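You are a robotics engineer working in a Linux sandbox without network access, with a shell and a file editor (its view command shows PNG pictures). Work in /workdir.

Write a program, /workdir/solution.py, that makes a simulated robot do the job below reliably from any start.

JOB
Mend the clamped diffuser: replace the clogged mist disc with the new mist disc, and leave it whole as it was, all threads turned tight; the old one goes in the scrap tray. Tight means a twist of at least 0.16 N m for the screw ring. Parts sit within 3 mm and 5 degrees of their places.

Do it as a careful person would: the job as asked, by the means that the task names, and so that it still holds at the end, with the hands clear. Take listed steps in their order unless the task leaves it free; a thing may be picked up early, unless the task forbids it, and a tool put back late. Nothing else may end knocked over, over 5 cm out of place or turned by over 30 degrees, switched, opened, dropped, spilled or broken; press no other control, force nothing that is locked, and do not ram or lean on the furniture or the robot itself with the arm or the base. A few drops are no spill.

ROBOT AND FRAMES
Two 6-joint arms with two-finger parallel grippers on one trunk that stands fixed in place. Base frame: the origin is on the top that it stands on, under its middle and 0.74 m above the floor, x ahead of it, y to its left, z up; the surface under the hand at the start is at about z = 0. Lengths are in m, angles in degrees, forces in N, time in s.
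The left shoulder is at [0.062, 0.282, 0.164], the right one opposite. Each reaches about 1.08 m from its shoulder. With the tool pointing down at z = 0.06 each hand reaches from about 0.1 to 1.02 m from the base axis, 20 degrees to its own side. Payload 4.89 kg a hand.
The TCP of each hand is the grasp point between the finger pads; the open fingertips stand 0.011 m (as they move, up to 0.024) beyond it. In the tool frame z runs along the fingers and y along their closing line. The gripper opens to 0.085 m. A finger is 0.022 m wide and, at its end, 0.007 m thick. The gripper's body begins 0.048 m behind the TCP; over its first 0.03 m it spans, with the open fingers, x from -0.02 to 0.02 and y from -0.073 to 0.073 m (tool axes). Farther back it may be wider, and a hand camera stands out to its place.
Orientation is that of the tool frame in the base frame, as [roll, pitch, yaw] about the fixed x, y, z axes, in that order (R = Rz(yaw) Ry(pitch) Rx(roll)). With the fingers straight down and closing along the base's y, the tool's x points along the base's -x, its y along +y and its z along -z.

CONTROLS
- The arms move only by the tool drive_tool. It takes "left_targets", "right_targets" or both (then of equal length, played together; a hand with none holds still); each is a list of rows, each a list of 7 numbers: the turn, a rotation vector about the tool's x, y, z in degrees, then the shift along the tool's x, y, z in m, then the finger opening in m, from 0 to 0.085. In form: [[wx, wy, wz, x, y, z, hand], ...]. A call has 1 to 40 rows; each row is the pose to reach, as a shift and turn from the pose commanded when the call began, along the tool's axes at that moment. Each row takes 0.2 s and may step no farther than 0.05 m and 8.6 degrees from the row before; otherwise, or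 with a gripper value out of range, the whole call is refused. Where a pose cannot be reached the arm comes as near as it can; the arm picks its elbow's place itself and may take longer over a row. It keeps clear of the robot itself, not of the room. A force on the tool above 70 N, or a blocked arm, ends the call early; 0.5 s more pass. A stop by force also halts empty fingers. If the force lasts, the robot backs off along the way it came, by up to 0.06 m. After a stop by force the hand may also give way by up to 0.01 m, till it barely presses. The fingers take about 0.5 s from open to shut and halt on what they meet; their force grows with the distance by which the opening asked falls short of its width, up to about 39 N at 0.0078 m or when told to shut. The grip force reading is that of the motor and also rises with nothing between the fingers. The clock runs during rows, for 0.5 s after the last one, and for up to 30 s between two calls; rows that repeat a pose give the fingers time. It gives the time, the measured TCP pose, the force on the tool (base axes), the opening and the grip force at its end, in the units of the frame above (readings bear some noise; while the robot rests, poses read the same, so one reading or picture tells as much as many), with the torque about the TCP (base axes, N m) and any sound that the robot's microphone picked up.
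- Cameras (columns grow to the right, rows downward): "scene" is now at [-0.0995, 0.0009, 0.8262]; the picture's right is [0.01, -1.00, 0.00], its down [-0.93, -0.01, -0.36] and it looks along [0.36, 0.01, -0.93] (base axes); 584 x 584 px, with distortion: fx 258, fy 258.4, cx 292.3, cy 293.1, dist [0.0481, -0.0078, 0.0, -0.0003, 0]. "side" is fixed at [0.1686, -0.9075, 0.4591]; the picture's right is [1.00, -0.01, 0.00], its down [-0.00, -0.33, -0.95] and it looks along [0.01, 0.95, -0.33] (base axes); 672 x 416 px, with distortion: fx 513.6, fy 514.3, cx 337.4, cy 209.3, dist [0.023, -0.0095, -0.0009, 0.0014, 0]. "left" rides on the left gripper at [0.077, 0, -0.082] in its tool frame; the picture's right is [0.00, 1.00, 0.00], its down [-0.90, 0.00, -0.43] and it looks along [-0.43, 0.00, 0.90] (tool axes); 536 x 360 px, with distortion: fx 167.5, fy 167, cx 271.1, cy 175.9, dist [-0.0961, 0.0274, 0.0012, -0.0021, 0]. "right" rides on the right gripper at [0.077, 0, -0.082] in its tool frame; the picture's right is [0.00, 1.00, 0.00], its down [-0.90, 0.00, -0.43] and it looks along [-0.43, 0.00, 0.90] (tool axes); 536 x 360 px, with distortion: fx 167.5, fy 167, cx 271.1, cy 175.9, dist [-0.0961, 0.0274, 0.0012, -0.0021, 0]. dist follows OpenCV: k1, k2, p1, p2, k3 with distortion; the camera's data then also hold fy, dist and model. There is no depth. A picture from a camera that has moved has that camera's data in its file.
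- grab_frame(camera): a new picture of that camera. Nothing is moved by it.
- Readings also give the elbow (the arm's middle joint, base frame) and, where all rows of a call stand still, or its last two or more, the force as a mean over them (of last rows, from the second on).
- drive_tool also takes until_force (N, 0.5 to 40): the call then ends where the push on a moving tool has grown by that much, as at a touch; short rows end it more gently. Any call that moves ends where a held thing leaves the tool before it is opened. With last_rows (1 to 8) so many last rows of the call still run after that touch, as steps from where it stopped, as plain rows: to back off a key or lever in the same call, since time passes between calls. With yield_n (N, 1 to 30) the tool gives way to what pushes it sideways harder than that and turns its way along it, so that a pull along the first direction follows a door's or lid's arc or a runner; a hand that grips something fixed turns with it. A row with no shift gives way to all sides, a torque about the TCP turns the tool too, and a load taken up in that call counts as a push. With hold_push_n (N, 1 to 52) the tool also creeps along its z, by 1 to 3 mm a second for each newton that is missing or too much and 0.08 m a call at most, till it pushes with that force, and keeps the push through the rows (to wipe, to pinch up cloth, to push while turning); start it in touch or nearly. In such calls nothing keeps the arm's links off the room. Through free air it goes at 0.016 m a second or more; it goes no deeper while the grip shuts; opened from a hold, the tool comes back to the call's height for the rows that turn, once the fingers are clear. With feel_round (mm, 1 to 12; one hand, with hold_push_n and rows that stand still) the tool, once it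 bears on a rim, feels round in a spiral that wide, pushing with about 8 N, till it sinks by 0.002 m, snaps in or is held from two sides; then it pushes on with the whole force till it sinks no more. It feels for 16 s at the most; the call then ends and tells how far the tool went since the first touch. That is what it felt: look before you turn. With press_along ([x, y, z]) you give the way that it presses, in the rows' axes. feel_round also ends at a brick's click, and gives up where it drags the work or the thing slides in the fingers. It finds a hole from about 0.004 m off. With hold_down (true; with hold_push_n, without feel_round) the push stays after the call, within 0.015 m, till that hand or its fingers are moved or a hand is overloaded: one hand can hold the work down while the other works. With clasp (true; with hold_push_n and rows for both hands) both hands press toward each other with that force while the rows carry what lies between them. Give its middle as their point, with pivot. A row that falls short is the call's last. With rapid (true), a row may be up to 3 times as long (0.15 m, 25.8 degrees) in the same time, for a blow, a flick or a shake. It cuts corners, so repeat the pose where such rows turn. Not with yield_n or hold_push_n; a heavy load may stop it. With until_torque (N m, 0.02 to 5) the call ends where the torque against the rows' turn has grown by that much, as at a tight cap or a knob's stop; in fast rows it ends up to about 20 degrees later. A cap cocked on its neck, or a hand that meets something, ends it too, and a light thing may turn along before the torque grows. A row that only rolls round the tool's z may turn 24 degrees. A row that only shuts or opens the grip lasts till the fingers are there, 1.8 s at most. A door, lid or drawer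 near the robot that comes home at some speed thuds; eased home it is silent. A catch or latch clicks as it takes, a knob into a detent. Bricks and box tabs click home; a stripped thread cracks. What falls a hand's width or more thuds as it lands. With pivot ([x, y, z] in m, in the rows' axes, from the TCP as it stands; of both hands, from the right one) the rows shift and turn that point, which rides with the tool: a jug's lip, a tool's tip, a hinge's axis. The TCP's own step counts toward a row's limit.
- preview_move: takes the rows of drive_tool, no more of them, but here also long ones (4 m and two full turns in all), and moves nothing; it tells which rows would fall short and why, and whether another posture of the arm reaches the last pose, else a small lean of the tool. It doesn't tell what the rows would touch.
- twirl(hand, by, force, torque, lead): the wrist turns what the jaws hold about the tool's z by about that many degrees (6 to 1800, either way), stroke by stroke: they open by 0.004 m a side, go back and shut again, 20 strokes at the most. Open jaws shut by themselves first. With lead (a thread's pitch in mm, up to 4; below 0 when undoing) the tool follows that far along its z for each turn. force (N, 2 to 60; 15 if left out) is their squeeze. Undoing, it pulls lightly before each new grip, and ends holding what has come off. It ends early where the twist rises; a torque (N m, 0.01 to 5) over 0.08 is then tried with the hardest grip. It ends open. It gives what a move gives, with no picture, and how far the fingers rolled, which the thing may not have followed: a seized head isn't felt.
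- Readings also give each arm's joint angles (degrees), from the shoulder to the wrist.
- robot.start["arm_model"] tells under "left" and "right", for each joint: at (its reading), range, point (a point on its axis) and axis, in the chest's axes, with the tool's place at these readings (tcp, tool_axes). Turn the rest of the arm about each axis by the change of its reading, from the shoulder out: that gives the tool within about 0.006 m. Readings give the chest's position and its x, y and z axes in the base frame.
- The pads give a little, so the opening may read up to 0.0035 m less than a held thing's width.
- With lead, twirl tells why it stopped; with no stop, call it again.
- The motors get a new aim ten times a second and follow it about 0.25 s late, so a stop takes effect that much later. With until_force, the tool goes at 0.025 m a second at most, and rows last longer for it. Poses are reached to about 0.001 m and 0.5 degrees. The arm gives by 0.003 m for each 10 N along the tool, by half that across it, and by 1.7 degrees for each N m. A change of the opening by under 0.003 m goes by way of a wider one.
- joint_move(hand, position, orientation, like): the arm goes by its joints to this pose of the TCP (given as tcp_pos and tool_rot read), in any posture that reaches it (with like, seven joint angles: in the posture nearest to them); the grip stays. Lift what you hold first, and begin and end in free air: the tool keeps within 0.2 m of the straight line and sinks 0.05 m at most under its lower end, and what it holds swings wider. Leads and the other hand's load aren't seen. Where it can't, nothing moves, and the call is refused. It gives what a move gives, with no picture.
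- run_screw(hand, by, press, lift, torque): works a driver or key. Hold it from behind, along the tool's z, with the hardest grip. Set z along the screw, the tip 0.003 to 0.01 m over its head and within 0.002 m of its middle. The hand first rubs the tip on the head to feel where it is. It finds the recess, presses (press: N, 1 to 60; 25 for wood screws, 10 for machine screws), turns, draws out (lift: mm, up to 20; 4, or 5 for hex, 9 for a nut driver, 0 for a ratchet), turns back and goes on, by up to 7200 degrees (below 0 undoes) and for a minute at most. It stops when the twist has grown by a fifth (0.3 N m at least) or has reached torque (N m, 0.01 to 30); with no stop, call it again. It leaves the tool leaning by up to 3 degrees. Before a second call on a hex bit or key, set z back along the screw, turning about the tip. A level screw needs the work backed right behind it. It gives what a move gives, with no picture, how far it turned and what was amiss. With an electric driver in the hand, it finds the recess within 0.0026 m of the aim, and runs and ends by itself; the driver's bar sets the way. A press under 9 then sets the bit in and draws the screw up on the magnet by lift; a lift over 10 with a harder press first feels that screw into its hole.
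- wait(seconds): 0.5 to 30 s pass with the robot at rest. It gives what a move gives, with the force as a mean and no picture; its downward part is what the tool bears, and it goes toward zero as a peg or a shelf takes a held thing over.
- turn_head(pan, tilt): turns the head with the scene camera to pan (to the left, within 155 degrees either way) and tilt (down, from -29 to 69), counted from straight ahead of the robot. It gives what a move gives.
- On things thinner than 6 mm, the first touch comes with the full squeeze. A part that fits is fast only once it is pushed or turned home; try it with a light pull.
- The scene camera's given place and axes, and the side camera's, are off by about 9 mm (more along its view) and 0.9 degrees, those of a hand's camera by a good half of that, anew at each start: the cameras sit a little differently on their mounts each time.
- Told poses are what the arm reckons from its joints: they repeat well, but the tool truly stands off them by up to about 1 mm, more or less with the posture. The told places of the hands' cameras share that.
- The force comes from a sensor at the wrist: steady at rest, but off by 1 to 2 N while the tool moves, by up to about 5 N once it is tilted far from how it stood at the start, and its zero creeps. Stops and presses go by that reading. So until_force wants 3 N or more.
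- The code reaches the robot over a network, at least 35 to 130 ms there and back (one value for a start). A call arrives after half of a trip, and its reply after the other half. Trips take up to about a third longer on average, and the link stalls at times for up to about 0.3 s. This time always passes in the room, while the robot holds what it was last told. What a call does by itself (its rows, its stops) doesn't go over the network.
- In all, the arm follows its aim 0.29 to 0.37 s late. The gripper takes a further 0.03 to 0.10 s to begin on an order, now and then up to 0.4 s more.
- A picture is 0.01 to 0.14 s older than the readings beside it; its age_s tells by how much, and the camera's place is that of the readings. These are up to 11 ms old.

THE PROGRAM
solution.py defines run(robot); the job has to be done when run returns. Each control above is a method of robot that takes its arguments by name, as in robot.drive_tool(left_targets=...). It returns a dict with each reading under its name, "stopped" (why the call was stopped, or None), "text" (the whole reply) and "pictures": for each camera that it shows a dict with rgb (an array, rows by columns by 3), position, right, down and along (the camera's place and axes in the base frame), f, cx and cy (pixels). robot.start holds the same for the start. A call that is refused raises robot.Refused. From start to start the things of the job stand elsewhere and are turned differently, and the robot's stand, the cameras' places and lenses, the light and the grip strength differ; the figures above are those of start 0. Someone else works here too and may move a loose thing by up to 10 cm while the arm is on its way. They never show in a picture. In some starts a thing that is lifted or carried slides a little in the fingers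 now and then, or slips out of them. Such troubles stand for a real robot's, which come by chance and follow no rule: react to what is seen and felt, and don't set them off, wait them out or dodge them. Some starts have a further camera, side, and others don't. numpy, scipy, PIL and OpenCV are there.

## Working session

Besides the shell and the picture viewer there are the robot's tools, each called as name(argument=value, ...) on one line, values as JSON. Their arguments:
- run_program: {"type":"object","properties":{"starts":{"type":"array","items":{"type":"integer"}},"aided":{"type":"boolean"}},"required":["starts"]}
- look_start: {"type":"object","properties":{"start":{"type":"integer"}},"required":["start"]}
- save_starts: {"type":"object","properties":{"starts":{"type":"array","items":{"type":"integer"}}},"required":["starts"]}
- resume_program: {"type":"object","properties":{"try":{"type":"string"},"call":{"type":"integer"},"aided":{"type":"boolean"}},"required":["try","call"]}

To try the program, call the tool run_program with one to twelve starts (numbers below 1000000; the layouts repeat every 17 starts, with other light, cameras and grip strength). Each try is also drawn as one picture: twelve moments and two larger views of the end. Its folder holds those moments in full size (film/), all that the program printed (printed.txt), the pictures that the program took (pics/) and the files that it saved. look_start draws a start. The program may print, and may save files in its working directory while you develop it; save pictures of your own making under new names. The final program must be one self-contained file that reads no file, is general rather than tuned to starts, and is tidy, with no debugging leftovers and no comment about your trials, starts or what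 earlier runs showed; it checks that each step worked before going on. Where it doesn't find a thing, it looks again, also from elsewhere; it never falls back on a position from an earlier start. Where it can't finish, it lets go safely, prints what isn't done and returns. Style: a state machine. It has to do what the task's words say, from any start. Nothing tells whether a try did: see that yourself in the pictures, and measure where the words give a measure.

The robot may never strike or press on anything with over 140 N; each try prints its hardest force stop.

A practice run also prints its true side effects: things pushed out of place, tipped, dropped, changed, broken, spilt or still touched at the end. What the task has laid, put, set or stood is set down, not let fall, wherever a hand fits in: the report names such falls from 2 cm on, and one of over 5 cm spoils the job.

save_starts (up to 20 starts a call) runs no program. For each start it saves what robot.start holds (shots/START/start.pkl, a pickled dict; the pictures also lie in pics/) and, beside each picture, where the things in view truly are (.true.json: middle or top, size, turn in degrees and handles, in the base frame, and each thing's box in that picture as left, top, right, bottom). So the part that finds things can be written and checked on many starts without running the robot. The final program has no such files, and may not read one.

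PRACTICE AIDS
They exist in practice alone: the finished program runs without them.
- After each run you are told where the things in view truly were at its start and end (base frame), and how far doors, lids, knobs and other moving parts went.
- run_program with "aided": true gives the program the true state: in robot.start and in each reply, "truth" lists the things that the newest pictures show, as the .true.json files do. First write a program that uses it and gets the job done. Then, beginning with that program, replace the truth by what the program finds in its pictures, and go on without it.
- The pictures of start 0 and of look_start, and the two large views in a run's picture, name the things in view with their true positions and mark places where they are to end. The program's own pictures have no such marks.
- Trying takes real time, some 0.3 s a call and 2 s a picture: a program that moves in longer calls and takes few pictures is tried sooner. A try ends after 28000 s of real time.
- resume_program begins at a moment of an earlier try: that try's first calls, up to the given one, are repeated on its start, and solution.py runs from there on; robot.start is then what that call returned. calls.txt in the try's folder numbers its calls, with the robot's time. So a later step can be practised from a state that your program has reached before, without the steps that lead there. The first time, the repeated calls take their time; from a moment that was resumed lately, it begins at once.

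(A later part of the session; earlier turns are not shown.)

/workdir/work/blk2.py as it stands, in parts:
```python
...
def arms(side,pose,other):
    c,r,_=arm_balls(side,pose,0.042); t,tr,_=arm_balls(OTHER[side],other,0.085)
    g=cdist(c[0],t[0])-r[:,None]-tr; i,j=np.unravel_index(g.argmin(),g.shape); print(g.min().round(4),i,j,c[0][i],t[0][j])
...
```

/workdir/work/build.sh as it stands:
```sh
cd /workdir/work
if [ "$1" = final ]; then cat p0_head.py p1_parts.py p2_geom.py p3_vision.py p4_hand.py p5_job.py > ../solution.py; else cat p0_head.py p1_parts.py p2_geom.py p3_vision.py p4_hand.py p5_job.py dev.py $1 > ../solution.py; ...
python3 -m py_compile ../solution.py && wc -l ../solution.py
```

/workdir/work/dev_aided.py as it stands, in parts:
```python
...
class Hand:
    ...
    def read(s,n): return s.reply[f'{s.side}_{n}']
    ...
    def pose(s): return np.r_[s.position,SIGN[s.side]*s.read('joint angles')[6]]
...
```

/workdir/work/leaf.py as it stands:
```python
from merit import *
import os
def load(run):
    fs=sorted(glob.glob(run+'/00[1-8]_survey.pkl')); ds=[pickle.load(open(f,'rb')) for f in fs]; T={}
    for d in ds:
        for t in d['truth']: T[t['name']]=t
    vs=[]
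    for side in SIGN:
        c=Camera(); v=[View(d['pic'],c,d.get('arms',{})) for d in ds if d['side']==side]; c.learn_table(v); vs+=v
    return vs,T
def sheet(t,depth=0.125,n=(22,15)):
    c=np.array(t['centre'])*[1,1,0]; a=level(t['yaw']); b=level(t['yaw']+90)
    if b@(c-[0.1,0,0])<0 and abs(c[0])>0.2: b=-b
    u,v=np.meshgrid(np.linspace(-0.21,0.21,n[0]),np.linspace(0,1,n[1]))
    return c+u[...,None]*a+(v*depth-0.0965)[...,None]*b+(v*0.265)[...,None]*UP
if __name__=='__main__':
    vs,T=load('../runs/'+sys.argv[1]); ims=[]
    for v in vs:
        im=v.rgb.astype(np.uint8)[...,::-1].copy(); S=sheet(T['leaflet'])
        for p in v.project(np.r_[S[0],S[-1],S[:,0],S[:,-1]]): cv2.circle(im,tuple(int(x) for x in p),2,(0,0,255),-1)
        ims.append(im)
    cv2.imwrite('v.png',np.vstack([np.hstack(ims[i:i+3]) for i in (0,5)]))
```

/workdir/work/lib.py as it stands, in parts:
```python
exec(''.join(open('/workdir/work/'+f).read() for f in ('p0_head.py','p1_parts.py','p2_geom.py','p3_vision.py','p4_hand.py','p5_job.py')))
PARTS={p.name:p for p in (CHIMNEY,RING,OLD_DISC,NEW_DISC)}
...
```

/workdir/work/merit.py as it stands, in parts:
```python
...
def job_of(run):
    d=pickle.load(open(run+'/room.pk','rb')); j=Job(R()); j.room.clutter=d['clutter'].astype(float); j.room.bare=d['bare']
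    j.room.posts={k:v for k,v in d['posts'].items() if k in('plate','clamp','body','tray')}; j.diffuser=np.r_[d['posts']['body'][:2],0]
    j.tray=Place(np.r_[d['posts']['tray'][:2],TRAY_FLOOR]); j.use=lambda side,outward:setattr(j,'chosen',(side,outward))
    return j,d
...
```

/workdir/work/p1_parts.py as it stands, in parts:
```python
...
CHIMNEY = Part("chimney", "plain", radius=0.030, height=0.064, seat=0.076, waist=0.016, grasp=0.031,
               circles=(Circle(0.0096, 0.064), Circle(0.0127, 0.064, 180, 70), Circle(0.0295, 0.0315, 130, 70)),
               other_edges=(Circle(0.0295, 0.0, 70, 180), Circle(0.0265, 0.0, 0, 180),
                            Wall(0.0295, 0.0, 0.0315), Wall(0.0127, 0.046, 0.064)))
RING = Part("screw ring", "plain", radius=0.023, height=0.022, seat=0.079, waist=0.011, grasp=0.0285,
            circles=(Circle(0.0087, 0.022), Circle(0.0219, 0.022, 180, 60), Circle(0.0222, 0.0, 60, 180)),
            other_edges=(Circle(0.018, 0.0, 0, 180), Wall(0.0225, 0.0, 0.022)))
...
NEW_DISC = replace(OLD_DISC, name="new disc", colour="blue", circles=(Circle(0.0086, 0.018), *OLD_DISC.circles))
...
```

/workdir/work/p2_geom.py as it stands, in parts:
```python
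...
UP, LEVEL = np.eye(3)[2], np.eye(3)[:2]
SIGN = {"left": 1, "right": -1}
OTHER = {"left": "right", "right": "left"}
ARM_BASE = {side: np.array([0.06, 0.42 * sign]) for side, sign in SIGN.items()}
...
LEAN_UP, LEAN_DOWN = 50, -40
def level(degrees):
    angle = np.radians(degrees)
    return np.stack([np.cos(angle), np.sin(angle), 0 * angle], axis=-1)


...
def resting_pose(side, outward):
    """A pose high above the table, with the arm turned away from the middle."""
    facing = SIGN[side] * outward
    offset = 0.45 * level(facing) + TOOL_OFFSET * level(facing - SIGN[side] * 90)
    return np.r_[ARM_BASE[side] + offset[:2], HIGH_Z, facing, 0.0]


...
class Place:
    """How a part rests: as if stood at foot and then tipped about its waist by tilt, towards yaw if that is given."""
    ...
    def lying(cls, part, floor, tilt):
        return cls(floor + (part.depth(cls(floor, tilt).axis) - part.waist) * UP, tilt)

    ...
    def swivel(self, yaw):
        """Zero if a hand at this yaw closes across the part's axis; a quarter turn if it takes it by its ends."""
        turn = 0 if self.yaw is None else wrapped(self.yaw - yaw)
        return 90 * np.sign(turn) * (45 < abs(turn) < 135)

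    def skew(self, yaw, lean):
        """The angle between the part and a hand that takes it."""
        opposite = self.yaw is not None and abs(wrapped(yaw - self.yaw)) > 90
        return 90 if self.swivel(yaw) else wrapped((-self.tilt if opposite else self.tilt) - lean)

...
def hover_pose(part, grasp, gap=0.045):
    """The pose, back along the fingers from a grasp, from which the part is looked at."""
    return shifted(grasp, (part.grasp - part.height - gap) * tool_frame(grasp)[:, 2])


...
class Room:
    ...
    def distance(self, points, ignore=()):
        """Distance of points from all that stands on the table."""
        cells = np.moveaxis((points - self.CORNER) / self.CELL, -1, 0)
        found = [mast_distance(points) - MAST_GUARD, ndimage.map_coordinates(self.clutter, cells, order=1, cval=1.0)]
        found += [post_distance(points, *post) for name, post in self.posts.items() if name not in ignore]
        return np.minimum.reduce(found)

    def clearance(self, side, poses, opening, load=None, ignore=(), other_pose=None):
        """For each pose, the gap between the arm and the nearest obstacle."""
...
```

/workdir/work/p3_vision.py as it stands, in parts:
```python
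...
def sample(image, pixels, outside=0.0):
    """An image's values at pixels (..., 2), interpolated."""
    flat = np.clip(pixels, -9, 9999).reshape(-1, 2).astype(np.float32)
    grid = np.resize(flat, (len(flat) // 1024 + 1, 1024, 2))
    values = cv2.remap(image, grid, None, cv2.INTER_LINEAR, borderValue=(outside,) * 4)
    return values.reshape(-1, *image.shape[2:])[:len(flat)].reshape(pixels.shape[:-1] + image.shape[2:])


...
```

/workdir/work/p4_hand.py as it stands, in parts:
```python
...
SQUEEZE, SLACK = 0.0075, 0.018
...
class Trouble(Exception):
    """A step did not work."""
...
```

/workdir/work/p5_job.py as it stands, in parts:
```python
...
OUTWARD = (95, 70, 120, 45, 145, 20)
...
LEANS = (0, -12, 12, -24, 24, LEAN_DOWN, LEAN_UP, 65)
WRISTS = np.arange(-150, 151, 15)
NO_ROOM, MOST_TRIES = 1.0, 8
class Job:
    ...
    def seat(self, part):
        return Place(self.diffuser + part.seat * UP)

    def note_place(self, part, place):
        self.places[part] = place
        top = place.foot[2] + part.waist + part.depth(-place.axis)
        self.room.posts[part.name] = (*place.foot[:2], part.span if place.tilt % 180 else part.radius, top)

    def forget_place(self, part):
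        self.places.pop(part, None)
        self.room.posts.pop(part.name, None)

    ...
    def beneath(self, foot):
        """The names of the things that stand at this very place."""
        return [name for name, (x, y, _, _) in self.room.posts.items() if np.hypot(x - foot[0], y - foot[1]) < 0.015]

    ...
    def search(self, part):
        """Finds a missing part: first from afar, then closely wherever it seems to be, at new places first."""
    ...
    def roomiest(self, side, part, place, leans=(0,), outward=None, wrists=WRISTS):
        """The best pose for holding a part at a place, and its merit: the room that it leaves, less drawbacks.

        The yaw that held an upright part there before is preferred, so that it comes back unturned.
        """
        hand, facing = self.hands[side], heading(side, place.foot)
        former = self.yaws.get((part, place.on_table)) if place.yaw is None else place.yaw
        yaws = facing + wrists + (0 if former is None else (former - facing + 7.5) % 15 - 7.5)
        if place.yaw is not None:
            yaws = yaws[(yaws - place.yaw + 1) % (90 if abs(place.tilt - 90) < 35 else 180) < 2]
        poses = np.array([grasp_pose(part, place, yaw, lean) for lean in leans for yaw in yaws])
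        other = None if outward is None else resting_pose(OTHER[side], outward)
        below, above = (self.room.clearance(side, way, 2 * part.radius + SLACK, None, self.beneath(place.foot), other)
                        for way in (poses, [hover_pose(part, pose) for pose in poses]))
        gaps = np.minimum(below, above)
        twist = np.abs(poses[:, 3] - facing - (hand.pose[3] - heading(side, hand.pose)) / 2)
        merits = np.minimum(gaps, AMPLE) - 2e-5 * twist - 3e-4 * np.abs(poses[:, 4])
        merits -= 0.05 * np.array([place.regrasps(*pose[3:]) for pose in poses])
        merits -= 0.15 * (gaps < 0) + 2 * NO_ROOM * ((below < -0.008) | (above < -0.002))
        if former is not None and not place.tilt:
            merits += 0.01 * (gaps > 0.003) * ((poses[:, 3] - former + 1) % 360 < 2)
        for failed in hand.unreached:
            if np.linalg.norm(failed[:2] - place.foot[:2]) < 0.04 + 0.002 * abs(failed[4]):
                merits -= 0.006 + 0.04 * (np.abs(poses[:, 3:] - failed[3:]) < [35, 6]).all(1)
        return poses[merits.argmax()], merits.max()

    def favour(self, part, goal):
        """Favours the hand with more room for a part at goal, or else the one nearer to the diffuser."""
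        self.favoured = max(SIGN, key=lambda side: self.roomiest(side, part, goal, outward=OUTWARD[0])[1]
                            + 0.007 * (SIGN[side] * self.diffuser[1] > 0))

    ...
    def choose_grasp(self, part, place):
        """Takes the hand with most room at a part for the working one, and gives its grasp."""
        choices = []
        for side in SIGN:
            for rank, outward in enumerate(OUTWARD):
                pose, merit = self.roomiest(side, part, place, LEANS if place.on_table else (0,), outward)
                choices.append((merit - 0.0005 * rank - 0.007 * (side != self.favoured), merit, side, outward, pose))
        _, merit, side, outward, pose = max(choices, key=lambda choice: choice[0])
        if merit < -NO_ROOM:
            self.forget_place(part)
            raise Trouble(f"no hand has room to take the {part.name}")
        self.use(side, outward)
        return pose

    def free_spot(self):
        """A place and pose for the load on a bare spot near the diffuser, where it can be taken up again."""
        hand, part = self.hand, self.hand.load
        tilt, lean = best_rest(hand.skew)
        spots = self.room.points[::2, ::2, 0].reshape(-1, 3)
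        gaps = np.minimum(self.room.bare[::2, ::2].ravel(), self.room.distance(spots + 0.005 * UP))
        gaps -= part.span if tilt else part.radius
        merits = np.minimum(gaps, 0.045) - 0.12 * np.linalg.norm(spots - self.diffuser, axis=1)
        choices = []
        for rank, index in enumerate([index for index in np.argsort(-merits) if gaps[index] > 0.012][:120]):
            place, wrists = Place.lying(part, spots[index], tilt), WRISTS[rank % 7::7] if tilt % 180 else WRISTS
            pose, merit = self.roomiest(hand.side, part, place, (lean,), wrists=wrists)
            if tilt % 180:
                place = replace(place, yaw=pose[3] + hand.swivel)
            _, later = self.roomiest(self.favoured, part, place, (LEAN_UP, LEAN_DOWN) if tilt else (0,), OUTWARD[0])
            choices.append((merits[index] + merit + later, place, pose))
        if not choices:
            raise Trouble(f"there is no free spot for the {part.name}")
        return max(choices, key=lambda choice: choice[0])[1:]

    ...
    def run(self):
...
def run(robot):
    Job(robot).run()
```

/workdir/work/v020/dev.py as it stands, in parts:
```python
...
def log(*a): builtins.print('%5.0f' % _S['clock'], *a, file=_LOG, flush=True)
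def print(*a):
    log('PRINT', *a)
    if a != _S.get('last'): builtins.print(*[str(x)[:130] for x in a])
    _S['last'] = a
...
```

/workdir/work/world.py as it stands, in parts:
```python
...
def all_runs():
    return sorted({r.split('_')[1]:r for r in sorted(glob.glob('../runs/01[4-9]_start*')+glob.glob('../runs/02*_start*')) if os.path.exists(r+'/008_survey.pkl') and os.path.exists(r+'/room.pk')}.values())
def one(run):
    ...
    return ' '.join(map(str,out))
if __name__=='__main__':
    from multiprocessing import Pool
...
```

```bash
cd /workdir/work; cat > chain.py <<'E'
from world import *
import time
def gap(j,side,part,pose,foot):
    return min(j.room.clearance(side,[pose,hover_pose(part,pose)],2*part.radius+SLACK,None,j.beneath(foot)))
def chain(j,part,place):
    goal=j.seat(part); j.yaws={}; j.note_place(part,place); j.favour(part,goal); out=[]; cpu=0
    for n in range(7):
        try: pose=j.choose_grasp(part,place)
        except Trouble: return -1,out,cpu
        side,outward=j.chosen; h=j.hand=j.hands[side]; h.pose=pose; j.room.arms[OTHER[side]]=resting_pose(OTHER[side],outward)
        g=gap(j,side,part,pose,place.foot)
        h.skew,h.swivel,h.load=place.skew(*pose[3:]),place.swivel(pose[3]),part; j.forget_place(part)
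        out.append('%s%.0f(%.0f)'%(side[0],h.skew,1000*g))
        if abs(h.skew)<3 and (side==j.favoured or j.roomiest(side,part,goal)[1]>0.002): return n,out,cpu
        t=time.process_time(); place,pose=j.free_spot(); cpu=max(cpu,time.process_time()-t)
        out.append('>%.2f,%.2f(%.0f)'%(*place.foot[:2],1000*gap(j,side,part,pose,place.foot))); j.note_place(part,place); h.load=None
    return 9,out,cpu
def one(run):
    j,d=job_of(run); rng=np.random.default_rng(int(run.split('start')[1])); res=[]
    for s in SIGN: j.room.arms[s]=resting_pose(s,95); j.hands[s].pose=resting_pose(s,20)
    j.hand=j.hands['left']; j.favour(CHIMNEY,j.seat(CHIMNEY)); j.hand=j.hands[j.favoured]; j.room.arms[OTHER[j.favoured]]=resting_pose(OTHER[j.favoured],95)
    j.hand.load=CHIMNEY; j.note_place(CHIMNEY,j.free_spot()[0]); j.hand.load=None
    for part,tilt in ((RING,180),(NEW_DISC,90),(NEW_DISC,180),(CHIMNEY,105)):
        for p in (RING,NEW_DISC): j.forget_place(p)
        if part is CHIMNEY: j.forget_place(part)
        while True:
            p=j.diffuser+rng.uniform(0.09,0.18)*level(rng.uniform(0,360))
            if j.room.distance(p[None]+0.01*UP)[0]>part.span and sample(j.room.bare.astype(np.float32),((p[:2]-j.room.CORNER[:2])/0.01)[::-1])>0.03 and min(np.linalg.norm(p[:2]-b) for b in ARM_BASE.values())>0.14: break
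        pl=Place.lying(part,p,tilt)
        if tilt%180: pl=replace(pl,yaw=rng.uniform(-180,180))
        n,out,cpu=chain(j,part,pl); res.append((n,'%s %s %d n=%d cpu%.0f %s'%(run[8:],part.name,tilt,n,cpu,' '.join(out)[:150])))
    return res
if __name__=='__main__':
    from multiprocessing import Pool
    runs={}
    for r in sorted(glob.glob('../runs/02[4-9]_start*')):
        if os.path.exists(r+'/room.pk'): runs[int(r.split('start')[1])%17]=r
    runs[39%17]='../runs/026_start39'
    with Pool(2) as P: R=sum(P.map(one,list(runs.values())),[])
    print(len(runs),Counter(r[0] for r in R))
    for n,s in R:
        if n<0 or n>3 or '(-' in s or 'v' in sys.argv: print(s)
E
export OMP_NUM_THREADS=1; time python3 chain.py
```

```text
16 Counter({2: 48, 3: 7, 1: 5, 4: 3, 9: 1})
026_start46 new disc 90 n=9 cpu2 l90(7) >-0.06,0.14(30) l90(37) >-0.06,0.12(23) l90(23) >-0.06,0.12(23) l90(23) >-0.06,0.12(23) l90(23) >-0.06,0.12(23) l90(23) >-0.06,0.12(23) l90(23)
026_start39 screw ring 180 n=3 cpu2 r-140(2) >-0.04,-0.12(-1) r78(9) >-0.04,0.28(24) l-50(23) >0.14,0.02(-2) l0(6)
026_start39 new disc 90 n=4 cpu2 l-114(7) >0.18,0.26(21) l114(21) >-0.04,0.28(23) r90(25) >-0.04,0.28(20) l-50(11) >0.18,0.10(1) l0(19)
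026_start39 new disc 180 n=4 cpu2 l-140(10) >0.02,0.28(22) l130(23) >-0.02,0.28(23) r102(30) >-0.10,0.24(17) l-50(8) >0.18,0.10(1) l0(19)
026_start37 screw ring 180 n=4 cpu2 r-140(21) >-0.04,-0.16(6) r90(24) >0.16,0.26(25) r90(25) >0.16,0.20(24) l-50(9) >0.20,0.18(7) l0(23)
real	3m21.897s
user	5m54.286s
sys	0m0.780s
```

```bash
cd /workdir/work; python3 - <<'E'
s=open('p5_job.py').read()
old=s[s.index("        choices = []\n        for rank, index in enumerate([index"):s.index("        if not choices:\n            raise Trouble(f\"there is no free spot")]
new='''        ranked = [index for index in np.argsort(-merits) if gaps[index] > 0.012][:600 if abs(hand.skew) > 3 else 120]
        takers, leans = (SIGN, (LEAN_UP, LEAN_DOWN)) if tilt else ([self.favoured], (0,))
        choices = []
        for rank, index in enumerate(ranked):
            place, wrists = Place.lying(part, spots[index], tilt), WRISTS[rank % 7::7] if tilt % 180 else WRISTS
            pose, merit = self.roomiest(hand.side, part, place, (lean,), wrists=wrists)
            if merit > -NO_ROOM:
                place = replace(place, yaw=pose[3] + hand.swivel) if tilt % 180 else place
                later = max(self.roomiest(side, part, place, leans, OUTWARD[0])[1] for side in takers)
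                choices.append((merits[index] + merit + later, place, pose))
'''
open('p5_job.py','w').write(s.replace(old,new))
E
awk 'length>120' p5_job.py; export OMP_NUM_THREADS=1; time timeout 570 python3 chain.py
```

```text
16 Counter({2: 55, 1: 5, 3: 4})
real	9m16.503s
user	17m25.196s
sys	0m0.838s
```

```bash
cd /workdir/work; sh build.sh inject.py
```

```text
1525 ../solution.py
```

run_program(starts=[39,49,50,51,52,53,54,55,56,57,58,59], aided=true)

```text
start 39: the program ran to its end; ended at 740 s after 239 calls; force stops 0; side effects: none; picture: runs/027_start39/film.png
truly, at the start (base frame, m): mist disc middle [0.133, 0.311, 0.009], turned -174.0 degrees; diffuser chimney middle [0.07, 0.15, 0.108], turned -90.0 degrees; clogged mist disc middle [0.07, 0.15, 0.089], turned -90.0 degrees; scrap tray top [0.12, -0.13, 0.004], turned -94.0 degrees; kitchen roll middle [0.46, 0.46, 0.115], turned -50.0 degrees
truly, at the end (base frame, m): mist disc middle [0.07, 0.149, 0.089], turned -166.0 degrees; screw ring middle [0.07, 0.15, 0.09], turned -142.0 degrees; diffuser chimney middle [0.07, 0.149, 0.108], turned -94.0 degrees; clogged mist disc middle [0.12, -0.133, 0.013], turned -76.0 degrees; scrap tray top [0.12, -0.13, 0.004], turned -94.0 degrees; kitchen roll middle [0.46, 0.46, 0.115], turned -50.0 degrees; bean tin middle [0.05, -0.97, 0.025], turned -82.0 degrees
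While unscrewing the ring: TEST DROP screw ring.
While putting the clogged disc in the scrap tray: TEST DROP clogged disc.
The diffuser is mended.

start 49: the program ran to its end; ended at 788 s after 280 calls; force stops 0; side effects: none; picture: runs/027_start49/film.png
truly, at the start (base frame, m): mist disc middle [0.01, 0.231, 0.009], turned -70.0 degrees; diffuser chimney middle [0.12, 0.05, 0.108], turned -90.0 degrees; clogged mist disc middle [0.12, 0.05, 0.089], turned -90.0 degrees; scrap tray top [0.17, -0.23, 0.004], turned -94.0 degrees; leaflet middle [0.427, -0.046, 0.133], turned -106.0 degrees; kitchen roll middle [0.51, 0.36, 0.115], turned -50.0 degrees
truly, at the end (base frame, m): mist disc middle [0.121, 0.049, 0.089], turned -159.0 degrees; screw ring middle [0.12, 0.05, 0.09], turned -81.0 degrees; diffuser chimney middle [0.121, 0.05, 0.108], turned -89.0 degrees; clogged mist disc middle [0.169, -0.237, 0.013], turned -82.0 degrees; scrap tray top [0.17, -0.23, 0.004], turned -94.0 degrees; kitchen roll middle [0.51, 0.36, 0.115], turned -50.0 degrees; bean tin middle [0.1, -1.07, 0.025], turned -82.0 degrees
While putting the clogged disc in the scrap tray: TEST DROP clogged disc.
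While putting in the new disc: TEST DROP new disc.
The diffuser is mended.

start 50: the program ran to its end; ended at 765 s after 263 calls; force stops 0; side effects: none; picture: runs/027_start50/film.png
truly, at the start (base frame, m): mist disc middle [0.243, 0.233, 0.009], turned -71.0 degrees; diffuser chimney middle [0.12, 0.05, 0.108], turned -90.0 degrees; scrap tray top [0.17, -0.23, 0.004], turned -94.0 degrees; kitchen roll middle [0.51, 0.36, 0.115], turned -50.0 degrees; leaflet middle [0.466, -0.058, 0.133], turned -89.0 degrees
truly, at the end (base frame, m): mist disc middle [0.12, 0.049, 0.089], turned -89.0 degrees; screw ring middle [0.12, 0.05, 0.09], turned -62.0 degrees; diffuser chimney middle [0.12, 0.049, 0.108], turned -97.0 degrees; clogged mist disc middle [0.169, -0.231, 0.013], turned -159.0 degrees; scrap tray top [0.17, -0.23, 0.004], turned -94.0 degrees; kitchen roll middle [0.51, 0.36, 0.115], turned -50.0 degrees; bean tin middle [0.1, -1.07, 0.025], turned -82.0 degrees
While unscrewing the ring: TEST DROP screw ring.
While putting in the new disc: TEST DROP new disc.
The diffuser is mended.

start 51: the program ran to its end; ended at 880 s after 279 calls; force stops 0; side effects: none; picture: runs/027_start51/film.png
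truly, at the start (base frame, m): mist disc middle [0.049, 0.184, 0.009], turned -109.0 degrees; screw ring middle [0.12, 0.05, 0.09], turned -90.0 degrees; diffuser chimney middle [0.12, 0.05, 0.108], turned -90.0 degrees; clogged mist disc middle [0.12, 0.05, 0.089], turned -90.0 degrees; scrap tray top [0.17, -0.23, 0.004], turned -94.0 degrees; kitchen roll middle [0.51, 0.36, 0.115], turned -50.0 degrees; leaflet middle [0.377, -0.037, 0.133], turned -88.0 degrees
truly, at the end (base frame, m): mist disc middle [0.049, 0.184, 0.009], turned -109.0 degrees; screw ring middle [0.142, -0.01, 0.03], turned 18.0 degrees; diffuser chimney middle [0.201, 0.181, 0.032], turned -121.0 degrees; clogged mist disc middle [0.12, 0.05, 0.089], turned -90.0 degrees; scrap tray top [0.17, -0.23, 0.004], turned -94.0 degrees; kitchen roll middle [0.51, 0.36, 0.115], turned -50.0 degrees; bean tin middle [0.1, -1.07, 0.025], turned -82.0 degrees
While unscrewing the ring: TEST DROP screw ring.
While unscrewing the ring: the screw ring is lost.
Not done: unscrewing the ring; putting the clogged disc in the scrap tray; putting in the new disc; setting the ring on its thread

start 52: the program ran to its end; ended at 787 s after 254 calls; force stops 0; side effects: none; picture: runs/027_start52/film.png
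truly, at the start (base frame, m): mist disc middle [0.211, 0.233, 0.009], turned 60.0 degrees; screw ring middle [0.12, 0.05, 0.09], turned -90.0 degrees; diffuser chimney middle [0.12, 0.05, 0.108], turned -90.0 degrees; clogged mist disc middle [0.12, 0.05, 0.089], turned -90.0 degrees; scrap tray top [0.17, -0.23, 0.004], turned -94.0 degrees; kitchen roll middle [0.51, 0.36, 0.115], turned -50.0 degrees; leaflet middle [0.428, 0.007, 0.133], turned -105.0 degrees
truly, at the end (base frame, m): mist disc middle [0.12, 0.05, 0.089], turned 46.0 degrees; screw ring middle [0.12, 0.05, 0.09], turned -77.0 degrees; diffuser chimney middle [0.12, 0.051, 0.108], turned -73.0 degrees; clogged mist disc middle [0.166, -0.228, 0.013], turned -144.0 degrees; scrap tray top [0.17, -0.23, 0.004], turned -94.0 degrees; kitchen roll middle [0.51, 0.36, 0.115], turned -50.0 degrees; bean tin middle [0.1, -1.07, 0.025], turned -82.0 degrees
While taking off the chimney: TEST DROP chimney.
While unscrewing the ring: TEST DROP screw ring.
The diffuser is mended.

start 53: the program ran to its end; ended at 773 s after 263 calls; force stops 0; side effects: none; picture: runs/027_start53/film.png
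truly, at the start (base frame, m): mist disc middle [0.03, 0.195, 0.009], turned -145.0 degrees; screw ring middle [0.12, 0.15, 0.09], turned -90.0 degrees; diffuser chimney middle [0.12, 0.15, 0.108], turned -90.0 degrees; scrap tray top [0.17, -0.13, 0.004], turned -94.0 degrees; kitchen roll middle [0.51, 0.46, 0.115], turned -50.0 degrees; leaflet middle [0.402, 0.09, 0.133], turned -101.0 degrees
truly, at the end (base frame, m): mist disc middle [0.12, 0.149, 0.089], turned 175.0 degrees; screw ring middle [0.12, 0.15, 0.09], turned 49.0 degrees; diffuser chimney middle [0.119, 0.149, 0.108], turned 51.0 degrees; clogged mist disc middle [0.172, -0.131, 0.013], turned -157.0 degrees; scrap tray top [0.17, -0.13, 0.004], turned -94.0 degrees; kitchen roll middle [0.51, 0.46, 0.115], turned -50.0 degrees; bean tin middle [0.1, -0.97, 0.025], turned -82.0 degrees
While taking off the chimney: TEST DROP chimney.
While putting the clogged disc in the scrap tray: TEST DROP clogged disc.
The diffuser is mended.

start 54: the program ran to its end; ended at 852 s after 283 calls; force stops 0; side effects: none; picture: runs/027_start54/film.png
truly, at the start (base frame, m): mist disc middle [0.063, 0.298, 0.009], turned -77.0 degrees; screw ring middle [0.07, 0.1, 0.09], turned -90.0 degrees; diffuser chimney middle [0.07, 0.1, 0.108], turned -90.0 degrees; scrap tray top [0.12, -0.18, 0.004], turned -94.0 degrees; leaflet middle [0.339, 0.022, 0.133], turned -105.0 degrees; kitchen roll middle [0.46, 0.41, 0.115], turned -50.0 degrees
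truly, at the end (base frame, m): mist disc middle [0.07, 0.1, 0.089], turned -27.0 degrees; screw ring middle [0.07, 0.1, 0.09], turned -111.0 degrees; diffuser chimney middle [0.07, 0.1, 0.108], turned -95.0 degrees; clogged mist disc middle [0.123, -0.181, 0.013], turned 127.0 degrees; scrap tray top [0.12, -0.181, 0.004], turned -94.0 degrees; kitchen roll middle [0.46, 0.41, 0.115], turned -50.0 degrees; bean tin middle [0.05, -1.02, 0.025], turned -82.0 degrees
While taking off the chimney: TEST DROP chimney.
While putting in the new disc: TEST DROP new disc.
The diffuser is mended.

start 55: the program ran to its end; ended at 954 s after 312 calls; force stops 0; side effects: none; picture: runs/027_start55/film.png
truly, at the start (base frame, m): mist disc middle [0.264, -0.387, 0.009], turned 28.0 degrees; screw ring middle [0.08, -0.15, 0.09], turned 90.0 degrees; diffuser chimney middle [0.08, -0.15, 0.108], turned 90.0 degrees; scrap tray top [0.03, 0.13, 0.004], turned 86.0 degrees
truly, at the end (base frame, m): mist disc middle [0.08, -0.15, 0.089], turned 21.0 degrees; screw ring middle [0.08, -0.15, 0.09], turned 62.0 degrees; diffuser chimney middle [0.08, -0.149, 0.108], turned 95.0 degrees; clogged mist disc middle [0.031, 0.125, 0.013], turned -156.0 degrees; scrap tray top [0.03, 0.13, 0.004], turned 86.0 degrees
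While unscrewing the ring: TEST DROP screw ring.
While putting the clogged disc in the scrap tray: TEST DROP clogged disc.
While putting the clogged disc in the scrap tray: no hand has room to take the clogged disc.
The diffuser is mended.

start 56: the program ran to its end; ended at 975 s after 365 calls; force stops 0; side effects: none; picture: runs/027_start56/film.png
truly, at the start (base frame, m): mist disc middle [0.133, 0.311, 0.009], turned -174.0 degrees; diffuser chimney middle [0.07, 0.15, 0.108], turned -90.0 degrees; clogged mist disc middle [0.07, 0.15, 0.089], turned -90.0 degrees; scrap tray top [0.12, -0.13, 0.004], turned -94.0 degrees; kitchen roll middle [0.46, 0.46, 0.115], turned -50.0 degrees
truly, at the end (base frame, m): mist disc middle [0.133, 0.311, 0.009], turned -174.0 degrees; screw ring middle [0.07, 0.15, 0.09], turned -90.0 degrees; diffuser chimney middle [0.232, 0.219, 0.026], turned -61.0 degrees; clogged mist disc middle [0.07, 0.15, 0.089], turned -90.0 degrees; scrap tray top [0.12, -0.13, 0.004], turned -94.0 degrees
While taking off the chimney: TEST DROP chimney.
While taking off the chimney: the chimney slipped out of the fingers.
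While taking off the chimney: the fingers missed the chimney.
Not done: taking off the chimney; unscrewing the ring; putting the clogged disc in the scrap tray; putting in the new disc; settin

start 57: the program ran to its end; ended at 804 s after 268 calls; force stops 0; side effects: none; picture: runs/027_start57/film.png
truly, at the start (base frame, m): mist disc middle [0.221, 0.249, 0.009], turned -121.0 degrees; diffuser chimney middle [0.12, 0.05, 0.108], turned -90.0 degrees; scrap tray top [0.17, -0.23, 0.004], turned -94.0 degrees; kitchen roll middle [0.51, 0.36, 0.115], turned -50.0 degrees; leaflet middle [0.387, -0.033, 0.133], turned -80.0 degrees
truly, at the end (base frame, m): mist disc middle [0.119, 0.05, 0.089], turned -19.0 degrees; screw ring middle [0.12, 0.05, 0.09], turned 165.0 degrees; diffuser chimney middle [0.121, 0.05, 0.108], turned -98.0 degrees; clogged mist disc middle [0.163, -0.235, 0.013], turned -70.0 degrees; scrap tray top [0.17, -0.23, 0.004], turned -94.0 degrees; kitchen roll middle [0.51, 0.36, 0.115], turned -50.0 degrees; bean tin middle [0.1, -1.07, 0.025], turned -82.0 degrees
While unscrewing the ring: TEST DROP screw ring.
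While putting in the new disc: TEST DROP new disc.
The diffuser is mended.

start 58: the program ran to its end; ended at 838 s after 257 calls; force stops 0; side effects: none; picture: runs/027_start58/film.png
truly, at the start (base frame, m): mist disc middle [0.181, 0.289, 0.009], turned 125.0 degrees; screw ring middle [0.12, 0.15, 0.09], turned -90.0 degrees; diffuser chimney middle [0.12, 0.15, 0.108], turned -90.0 degrees; clogged mist disc middle [0.12, 0.15, 0.089], turned -90.0 degrees; scrap tray top [0.17, -0.13, 0.004], turned -94.0 degrees; kitchen roll middle [0.51, 0.46, 0.115], turned -50.0 degrees; leaflet middle [0.385, 0.023, 0.133], turned -94.0 degrees
truly, at the end (base frame, m): mist disc middle [0.119, 0.15, 0.089], turned -51.0 degrees; screw ring middle [0.12, 0.15, 0.09], turned 4.0 degrees; diffuser chimney middle [0.119, 0.149, 0.108], turned 85.0 degrees; clogged mist disc middle [0.171, -0.136, 0.013], turned -121.0 degrees; scrap tray top [0.17, -0.13, 0.004], turned -94.0 degrees; kitchen roll middle [0.51, 0.46, 0.115], turned -50.0 degrees; bean tin middle [0.1, -0.97, 0.025], turned -82.0 degrees
While taking off the chimney: TEST DROP chimney.
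While putting in the new disc: TEST DROP new disc.
The diffuser is mended.

start 59: the program ran to its end; ended at 687 s after 226 calls; force stops 0; side effects: none; picture: runs/027_start59/film.png
truly, at the start (base frame, m): mist disc middle [0.108, 0.187, 0.009], turned 56.0 degrees; screw ring middle [0.12, 0.05, 0.09], turned -90.0 degrees; diffuser chimney middle [0.12, 0.05, 0.108], turned -90.0 degrees; scrap tray top [0.17, -0.23, 0.004], turned -94.0 degrees; kitchen roll middle [0.51, 0.36, 0.115], turned -50.0 degrees; leaflet middle [0.413, 0.041, 0.133], turned -85.0 degrees
truly, at the end (base frame, m): mist disc middle [0.12, 0.05, 0.089], turned 115.0 degrees; screw ring middle [0.12, 0.05, 0.09], turned 21.0 degrees; diffuser chimney middle [0.12, 0.05, 0.108], turned -90.0 degrees; clogged mist disc middle [0.171, -0.227, 0.013], turned -68.0 degrees; scrap tray top [0.17, -0.23, 0.004], turned -94.0 degrees; kitchen roll middle [0.51, 0.36, 0.115], turned -50.0 degrees; bean tin middle [0.1, -1.07, 0.025], turned -82.0 degrees
While unscrewing the ring: TEST DROP screw ring.
While putting in the new disc: TEST DROP new disc.
The diffuser is mended.
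```

```bash
cd /workdir/runs; awk '/DROP chimney \[/{f=1} f' 027_start56/log.txt | cut -c1-200 | head -75
```

```text
  103 DROP chimney [  0.1586   0.2499   0.0656 -76.1606  50.    ]
  104 remove_chimney () TROUBLE TEST DROP chimney
  104 PRINT While taking off the chimney: TEST DROP chimney.
  107    sightings 14 []
  110       truth 15 diffuser chimney ([0.22, 0.187, 0.026], 118)
  123    sightings 17 [[0.22, 0.2, 0.0], [0.07, 0.15, 0.08], [0.05, 0.09, 0.0], [0.09, 0.09, 0.0]]
  123 choose_grasp  (chimney, P[0.22 0.2  0.  ] t0 yNone) -> [  0.22     0.2      0.031  -24.4614   0.    ] cpu0.3
  129    locate 18 see [0.2211 0.1907 0.    ] d [ 1.1 -9.3  0. ] q0.14
  147    recognise 4 (P[0.226  0.1999 0.0183] t118 y-114, 0.7035)
  147 examine  (chimney, [0.22 0.2  0.  ]) -> P[0.226  0.1999 0.0183] t118 y-114 cpu10.7
  147 search  (chimney) -> P[0.226  0.1999 0.0183] t118 y-114 cpu11.1
  178    locate 23 calibrate [0.0666 0.1507 0.    ] d [-3.7  0.9  0. ] q0.86
  194    calib [0.0693 0.1495 0.    ] q0.92 [-2.2 -0.9  2.1  0.2  2.3  0.4]
  194 choose_grasp  (chimney, P[0.226  0.1999 0.0183] t118 y-114) -> [  0.2196   0.1873   0.0287 -23.6299 -24.    ] cpu5.2
  208    locate 28 see [0.2302 0.2129 0.0417] d [-1.5 -0.   0. ] q0.78
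  217    stop right [0.2146, 0.1875, 0.0345] [-1.0, 0.8, 0.6] 0.0568 stopped in row 3 (right hand): the held thing left the tool  
  217 lift (chimney, P[0.2245 0.1999 0.0183] t118 y-114) TROUBLE the chimney slipped out of the fingers
  217 remove_chimney () TROUBLE the chimney slipped out of the fingers
  217 PRINT While taking off the chimney: the chimney slipped out of the fingers.
  225       truth 29 diffuser chimney ([0.222, 0.193, 0.026], 118)
  238    sightings 31 [[0.22, 0.2, 0.0], [0.07, 0.15, 0.08], [-0.14, 0.29, 0.0], [-0.14, 0.3, 0.0]]
  250 choose_grasp  (chimney, P[0.22 0.2  0.  ] t0 yNone) -> [  0.22     0.2      0.031  -23.7592   0.    ] cpu0.7
  259    locate 32 see [0.2232 0.1964 0.    ] d [ 3.2 -3.6  0. ] q0.15
  277    recognise 4 (P[0.227  0.2063 0.0183] t118 y-110, 0.8037)
  277 examine  (chimney, [0.22 0.2  0.  ]) -> P[0.227  0.2063 0.0183] t118 y-110 cpu10.1
  277 search  (chimney) -> P[0.227  0.2063 0.0183] t118 y-110 cpu10.7
  296 choose_grasp  (chimney, P[0.227  0.2063 0.0183] t118 y-110) -> [  0.2214   0.1933   0.0287 -20.1853 -24.    ] cpu0.2
  309    locate 37 see [0.2309 0.2196 0.0418] d [-1.   0.1  0. ] q0.67
  317    stop right [0.2172, 0.1949, 0.0385] [-0.7, 0.2, 0.8] 0.0563 stopped in row 4 (right hand): the held thing left the tool  
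  317 lift (chimney, P[0.226  0.2064 0.0183] t118 y-110) TROUBLE the chimney slipped out of the fingers
  317 remove_chimney () TROUBLE the chimney slipped out of the fingers
  317 PRINT While taking off the chimney: the chimney slipped out of the fingers.
  325       truth 38 diffuser chimney ([0.224, 0.2, 0.026], 118)
  338    sightings 40 [[0.22, 0.21, 0.0], [0.07, 0.15, 0.08], [0.1, 0.19, 0.0], [0.07, 0.15, 0.08]]
  350 choose_grasp  (chimney, P[0.22 0.21 0.  ] t0 yNone) -> [  0.22     0.21     0.031  -23.7592   0.    ] cpu0.7
  359    locate 41 see [0.2489 0.2388 0.    ] d [28.9 28.8  0. ] q0.22
  377    recognise 4 (P[0.2307 0.2128 0.0178] t117 y-105, 0.4274)
  377 examine  (chimney, [0.22 0.21 0.  ]) -> None cpu11.0
  377 choose_grasp  (chimney, P[0.0704 0.1498 0.08  ] t0 yNone) -> [0.0704 0.1498 0.111  1.6005 0.    ] cpu0.1
  394    locate 46 see [0.0447 0.1492 0.08  ] d [-25.6  -0.5   0. ] q0.34
  408    recognise 4 (P[0.0572 0.1497 0.0926] t114 y-21, 0.1754)
  408 examine  (chimney, [0.0704 0.1498 0.08  ]) -> None cpu13.2
  432 choose_grasp  (chimney, P[0.1  0.19 0.  ] t0 yNone) -> [ 0.1007  0.1908  0.0315 51.2408 12.    ] cpu0.7
  445    locate 51 see [0.0704 0.1739 0.    ] d [-29.6 -16.1   0. ] q0.11
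  464    recognise 4 (P[0.0805 0.1662 0.0381] t160 y55, 0.2089)
  464 examine  (chimney, [0.1  0.19 0.  ]) -> None cpu12.3
  491    sightings 58 [[0.22, 0.21, 0.0], [0.07, 0.15, 0.08], [0.07, 0.15, 0.08], [-0.11, -0.33, 0.0]]
  491 choose_grasp (chimney, P[-0.11 -0.33  0.  ] t0 yNone) TROUBLE no hand has room to take the chimney
  491 examine (chimney, [-0.11 -0.33  0.  ]) TROUBLE no hand has room to take the chimney
  503 choose_grasp  (chimney, P[-0.14  0.15  0.  ] t0 yNone) -> [ -0.14     0.15     0.031  -23.7592   0.    ] cpu0.6
  517    locate 59 see [-0.1595  0.1474  0.    ] d [-19.5  -2.6   0. ] q0.18
  530    recognise 4 (P[-0.1756  0.137   0.0148] t107 y-180, 0.1561)
  530 examine  (chimney, [-0.14  0.15  0.  ]) -> None cpu12.2
  530 choose_grasp  (chimney, P[0.22 0.06 0.  ] t0 yNone) -> [  0.2189   0.0602   0.0315  -8.7592 -12.    ] cpu0.5
  554    locate 64 see [0.2425 0.0549 0.    ] d [22.5 -5.1  0. ] q0.20
  569    recognise 4 (P[0.2568 0.0979 0.0141] t49 y-34, 0.2580)
  569 examine  (chimney, [0.22 0.06 0.  ]) -> None cpu14.3
  636    sightings 76 [[0.22, 0.21, 0.0], [0.07, 0.15, 0.08], [0.07, 0.15, 0.08], [0.06, 0.2, 0.0]]
  636 choose_grasp (chimney, P[-0.14 -0.06  0.  ] t0 yNone) TROUBLE no hand has room to take the chimney
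  636 examine (chimney, [-0.14 -0.06  0.  ]) TROUBLE no hand has room to take the chimney
  636 choose_grasp  (chimney, P[0.22 0.21 0.  ] t0 yNone) -> [  0.22     0.21     0.031  -23.7592   0.    ] cpu0.6
  647    locate 77 see [0.2485 0.238  0.    ] d [28.5 28.   0. ] q0.22
  666    recognise 4 (P[0.2277 0.2134 0.0181] t118 y-106, 0.6986)
  666 examine  (chimney, [0.22 0.21 0.  ]) -> P[0.2277 0.2134 0.0181] t118 y-106 cpu12.7
  666 search  (chimney) -> P[0.2277 0.2134 0.0181] t118 y-106 cpu79.5
  685 choose_grasp  (chimney, P[0.2277 0.2134 0.0181] t118 y-106) -> [  0.223    0.2      0.0285 -16.0095 -24.    ] cpu0.2
  698    locate 82 see [0.2303 0.2268 0.0416] d [-1.3 -0.2  0. ] q0.68
  706    stop right [0.2181, 0.2006, 0.0361] [-1.2, -0.1, 1.6] 0.0563 stopped in row 3 (right hand): the held thing left the tool  
  706 lift (chimney, P[0.2264 0.2132 0.0181] t118 y-106) TROUBLE the chimney slipped out of the fingers
  706 remove_chimney () TROUBLE the chimney slipped out of the fingers
  706 PRINT While taking off the chimney: the chimney slipped out of the fingers.
  714       truth 83 diffuser chimney ([0.224, 0.207, 0.026], 118)
  727    sightings 85 [[0.22, 0.22, 0.0], [0.07, 0.15, 0.08], [0.1, 0.19, 0.0], [-0.14, 0.31, 0.0]]
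  727 choose_grasp  (chimney, P[0.22 0.22 0.  ] t0 yNone) -> [  0.2182   0.2203   0.0312 171.2408  24.    ] cpu0.6
  732    locate 86 see [0.2342 0.2079 0.    ] d [ 14.2 -12.1   0. ] q0.17
```

```bash
cd /workdir/runs; awk '/DROP screw ring \[/{f=1} f' 027_start51/log.txt | cut -c1-170 | head -40
```

```text
  226 DROP screw ring [  0.1316  -0.0814   0.0827  83.8131 -38.    ]
  227 remove_ring () TROUBLE TEST DROP screw ring
  227 PRINT While unscrewing the ring: TEST DROP screw ring.
  236       truth 16 screw ring ([0.142, -0.01, 0.03], 120)
  248    sightings 18 [[0.12, 0.05, 0.08], [0.27, 0.08, 0.0], [0.28, -0.13, 0.0], [0.04, 0.12, 0.0]]
  248 choose_grasp  (screw ring, P[0.1186 0.0497 0.08  ] t0 yNone) -> [ 0.1186  0.0497  0.1085 49.5997  0.    ] cpu0.1
  253    locate 19 see [0.1145 0.0398 0.08  ] d [-4.  -9.9  0. ] q0.35
  267    recognise 4 (P[0.1168 0.0502 0.0891] t112 y-176, 0.2198)
  267 examine  (screw ring, [0.1186 0.0497 0.08  ]) -> None cpu8.3
  267 choose_grasp  (screw ring, P[0.27 0.08 0.  ] t0 yNone) -> [  0.2677   0.0797   0.0289   6.2931 -12.    ] cpu0.4
  285    locate 24 see [0.2993 0.0821 0.    ] d [29.3  2.1  0. ] q0.25
  301    recognise 4 (P[0.2669 0.0797 0.016 ] t135 y-177, 0.3315)
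  301 examine  (screw ring, [0.27 0.08 0.  ]) -> None cpu8.3
  301 choose_grasp  (screw ring, P[ 0.28 -0.13  0.  ] t0 yNone) -> [   0.2758   -0.1304    0.0285 -175.1245   24.    ] cpu0.5
  313    locate 29 see [ 0.3051 -0.1324  0.    ] d [25.1 -2.4  0. ] q0.18
  330    recognise 4 (P[ 0.3084 -0.1607  0.0136] t144 y-178, 0.3693)
  330 examine  (screw ring, [ 0.28 -0.13  0.  ]) -> None cpu8.2
  354    sightings 36 [[0.12, 0.05, 0.08], [0.12, 0.05, 0.08], [0.27, 0.09, 0.0], [0.08, 0.11, 0.0]]
  354 choose_grasp  (screw ring, P[0.08 0.11 0.  ] t0 yNone) -> [  0.0784   0.1117   0.0289 -45.7546 -12.    ] cpu0.5
  360    locate 37 see [0.1003 0.0991 0.    ] d [ 20.3 -10.9   0. ] q0.16
  377    recognise 4 (P[0.0964 0.078  0.0186] t125 y135, 0.2123)
  377 examine  (screw ring, [0.08 0.11 0.  ]) -> None cpu7.4
  377 choose_grasp  (screw ring, P[0.44 0.35 0.  ] t0 yNone) -> [  0.4358   0.3504   0.0285  -5.146  -24.    ] cpu0.5
  398    locate 42 see [0.4502 0.3694 0.    ] d [10.2 19.4  0. ] q0.14
  422    recognise 4 (P[0.4751 0.3865 0.0097] t90 y-44, 0.2834)
  422 examine  (screw ring, [0.44 0.35 0.  ]) -> None cpu16.2
  422 choose_grasp  (screw ring, P[-0.1   0.08  0.  ] t0 yNone) -> [ -0.1008   0.0841   0.0285 -79.3093 -24.    ] cpu0.7
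  446    locate 47 see [-0.1266  0.1033  0.    ] d [-26.6  23.3   0. ] q0.10
  459    recognise 4 (P[-0.1106  0.0541  0.0105] t85 y-179, 0.0716)
  459 examine  (screw ring, [-0.1   0.08  0.  ]) -> None cpu11.3
  527    sightings 59 [[0.12, 0.05, 0.08], [0.17, 0.19, 0.0], [-0.1, 0.08, 0.0], [-0.1, 0.09, 0.0]]
  537    locate 60 calibrate [0.1201 0.0418 0.    ] d [ 1.5 -7.9  0. ] q0.90
  554    calib [0.1191 0.0506 0.    ] q0.85 [ 4.5  2.9  5.3 13.3  0.6  1. ]
  554 choose_grasp  (screw ring, P[0.17 0.19 0.  ] t0 yNone) -> [  0.17     0.19     0.0285 157.2928   0.    ] cpu5.2
  563    locate 65 see [0.1866 0.1885 0.    ] d [16.6 -1.5  0. ] q0.18
  578    recognise 4 (P[0.2019 0.1892 0.0131] t139 y125, 0.2254)
  578 examine  (screw ring, [0.17 0.19 0.  ]) -> None cpu15.1
  598 choose_grasp  (screw ring, P[-0.1  -0.06  0.  ] t0 yNone) -> [ -0.1002  -0.0642   0.0285 -93.0775  24.    ] cpu0.7
  618    locate 70 see [-0.1231 -0.0511  0.    ] d [-23.1   8.9   0. ] q0.14
  695    recognise 4 (P[-0.1124 -0.0736  0.0098] t90 y0, 0.1160)
```

```bash
cd /workdir/work; cat > swv.py <<'E'
import re,glob
from collections import Counter
C=Counter()
for f in sorted(glob.glob('../runs/02*_start*/log.txt')+glob.glob('../runs/01[5-9]*_start*/log.txt')):
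    g=None
    for l in open(f):
        m=re.search(r'choose_grasp +\(([a-z ]+), P\[.*?\] t(-?\d+) y(\S+)\) -> \[([^\]]*)\]',l)
        if m: g=(m[1],int(m[2]),m[3],[float(x) for x in m[4].split()])
        m=re.search(r' lift +\(([a-z ]+), P\[.*?\] t(-?\d+) y(\S+)\) (\S+)',l)
        if m and g and m[3]!='None':
            turn=(float(m[3])-g[3][3]+180)%360-180; sw=45<abs(turn)<135
            C[(m[1],'swivel' if sw else 'across',m[4],)]+=1
            if m[4]=='TROUBLE' or (sw and m[1]=='chimney'): print(f[8:20],m[1],m[2],round(turn),g[3][4],m[4])
for k in sorted(C): print(k,C[k])
E
python3 swv.py
```

```text
018_start7/l chimney 118 -180 0.0 TROUBLE
025_start12/ screw ring -90 0 -40.0 TROUBLE
027_start56/ chimney 118 -90 -24.0 TROUBLE
027_start56/ chimney 118 -90 -24.0 TROUBLE
027_start56/ chimney 118 -90 -24.0 TROUBLE
027_start56/ chimney 118 -90 -24.0 TROUBLE
027_start56/ chimney 118 -90 -24.0 TROUBLE
027_start56/ chimney 118 90 24.0 TROUBLE
027_start56/ chimney 118 90 24.0 TROUBLE
('chimney', 'across', '->') 41
('chimney', 'across', 'TROUBLE') 1
('chimney', 'swivel', 'TROUBLE') 7
('clogged disc', 'across', '->') 33
('clogged disc', 'swivel', '->') 1
('new disc', 'across', '->') 20
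('new disc', 'swivel', '->') 2
('screw ring', 'across', '->') 51
('screw ring', 'across', 'TROUBLE') 1
```

```bash
cd /workdir/work; sed -i 's/(90 if abs(place.tilt - 90) < 35 else 180)/(90 if abs(place.tilt - 90) < 10 else 180)/' p5_job.py; cat > t56.py <<'E'
from chain import *
j,d=job_of('../runs/027_start56')
for s in SIGN: j.room.arms[s]=resting_pose(s,95); j.hands[s].pose=resting_pose(s,20)
j.note_place(NEW_DISC,Place(np.array([0.133,0.311,0])))
for yaw in (-114,-106,-90,-60,-30,0,30):
  pl=Place(np.array([0.226,0.1999,0.0183]),118,yaw); j.note_place(CHIMNEY,pl)
  out=[]
  for side in SIGN:
    pose,m=max((j.roomiest(side,CHIMNEY,pl,LEANS,o) for o in OUTWARD),key=lambda c:c[1]); out+=[side,pose[3:].round(),round(m,3)]
  print(yaw,*out)
E
python3 t56.py
```

```text
-114 left [66.  0.] -2.273 right [66. 24.] -2.282
-106 left [-106.    0.] -2.271 right [74. 24.] -2.28
-90 left [-90.   0.] -2.268 right [90. 24.] -2.275
-60 left [-60.   0.] -2.261 right [120.  24.] -0.264
-30 left [-30.   0.] -0.095 right [150.  24.] -0.101
0 left [0. 0.] -0.095 right [180.  24.] -0.094
30 left [30.  0.] -0.258 right [210.  24.] -0.264
```

```bash
cd /workdir/work; mkdir -p v028; cp p?_*.py v028/; sh build.sh final; cd ..; awk 'length>120' solution.py; python3 -m pyflakes solution.py 2>&1 | head; python3 - <<'E'
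import ast,re
from collections import Counter
s=open('/workdir/solution.py').read(); t=ast.parse(s)
words=Counter(re.findall(r'[A-Za-z_]\w*',s))
names=set()
for n in ast.walk(t):
    if isinstance(n,(ast.FunctionDef,ast.ClassDef)): names.add(n.name)
    if isinstance(n,ast.Name) and isinstance(n.ctx,ast.Store): names.add(n.id)
    if isinstance(n,ast.Attribute) and isinstance(n.ctx,ast.Store): names.add(n.attr)
    if isinstance(n,ast.alias): names.add(n.asname or n.name)
    if isinstance(n,ast.arg): names.add(n.arg)
print([n for n in names if words[n]<2])
print(re.findall(r'.*(?:truth|open\(|pickle|TODO|debug).*',s))
E
grep -n "#" solution.py; md5sum solution.py
```

```text
1421 ../solution.py
python3.13: No module named pyflakes
[]
[]
21:# --------------------------------------------------------------------- parts
106:# ------------------------------------------------------------ robot and room
448:# -------------------------------------------------------------------- vision
762:# --------------------------------------------------------------------- hands
889:# ----------------------------------------------------------------------- job
915:    # ---- what is known about the things
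942:    # ---- looking
1058:    # ---- choosing hands, poses and spots
1147:    # ---- handling parts
1276:    # ---- states
1380:    # ---- running
7d307c504d960310f0689dc3958b072d  solution.py
```

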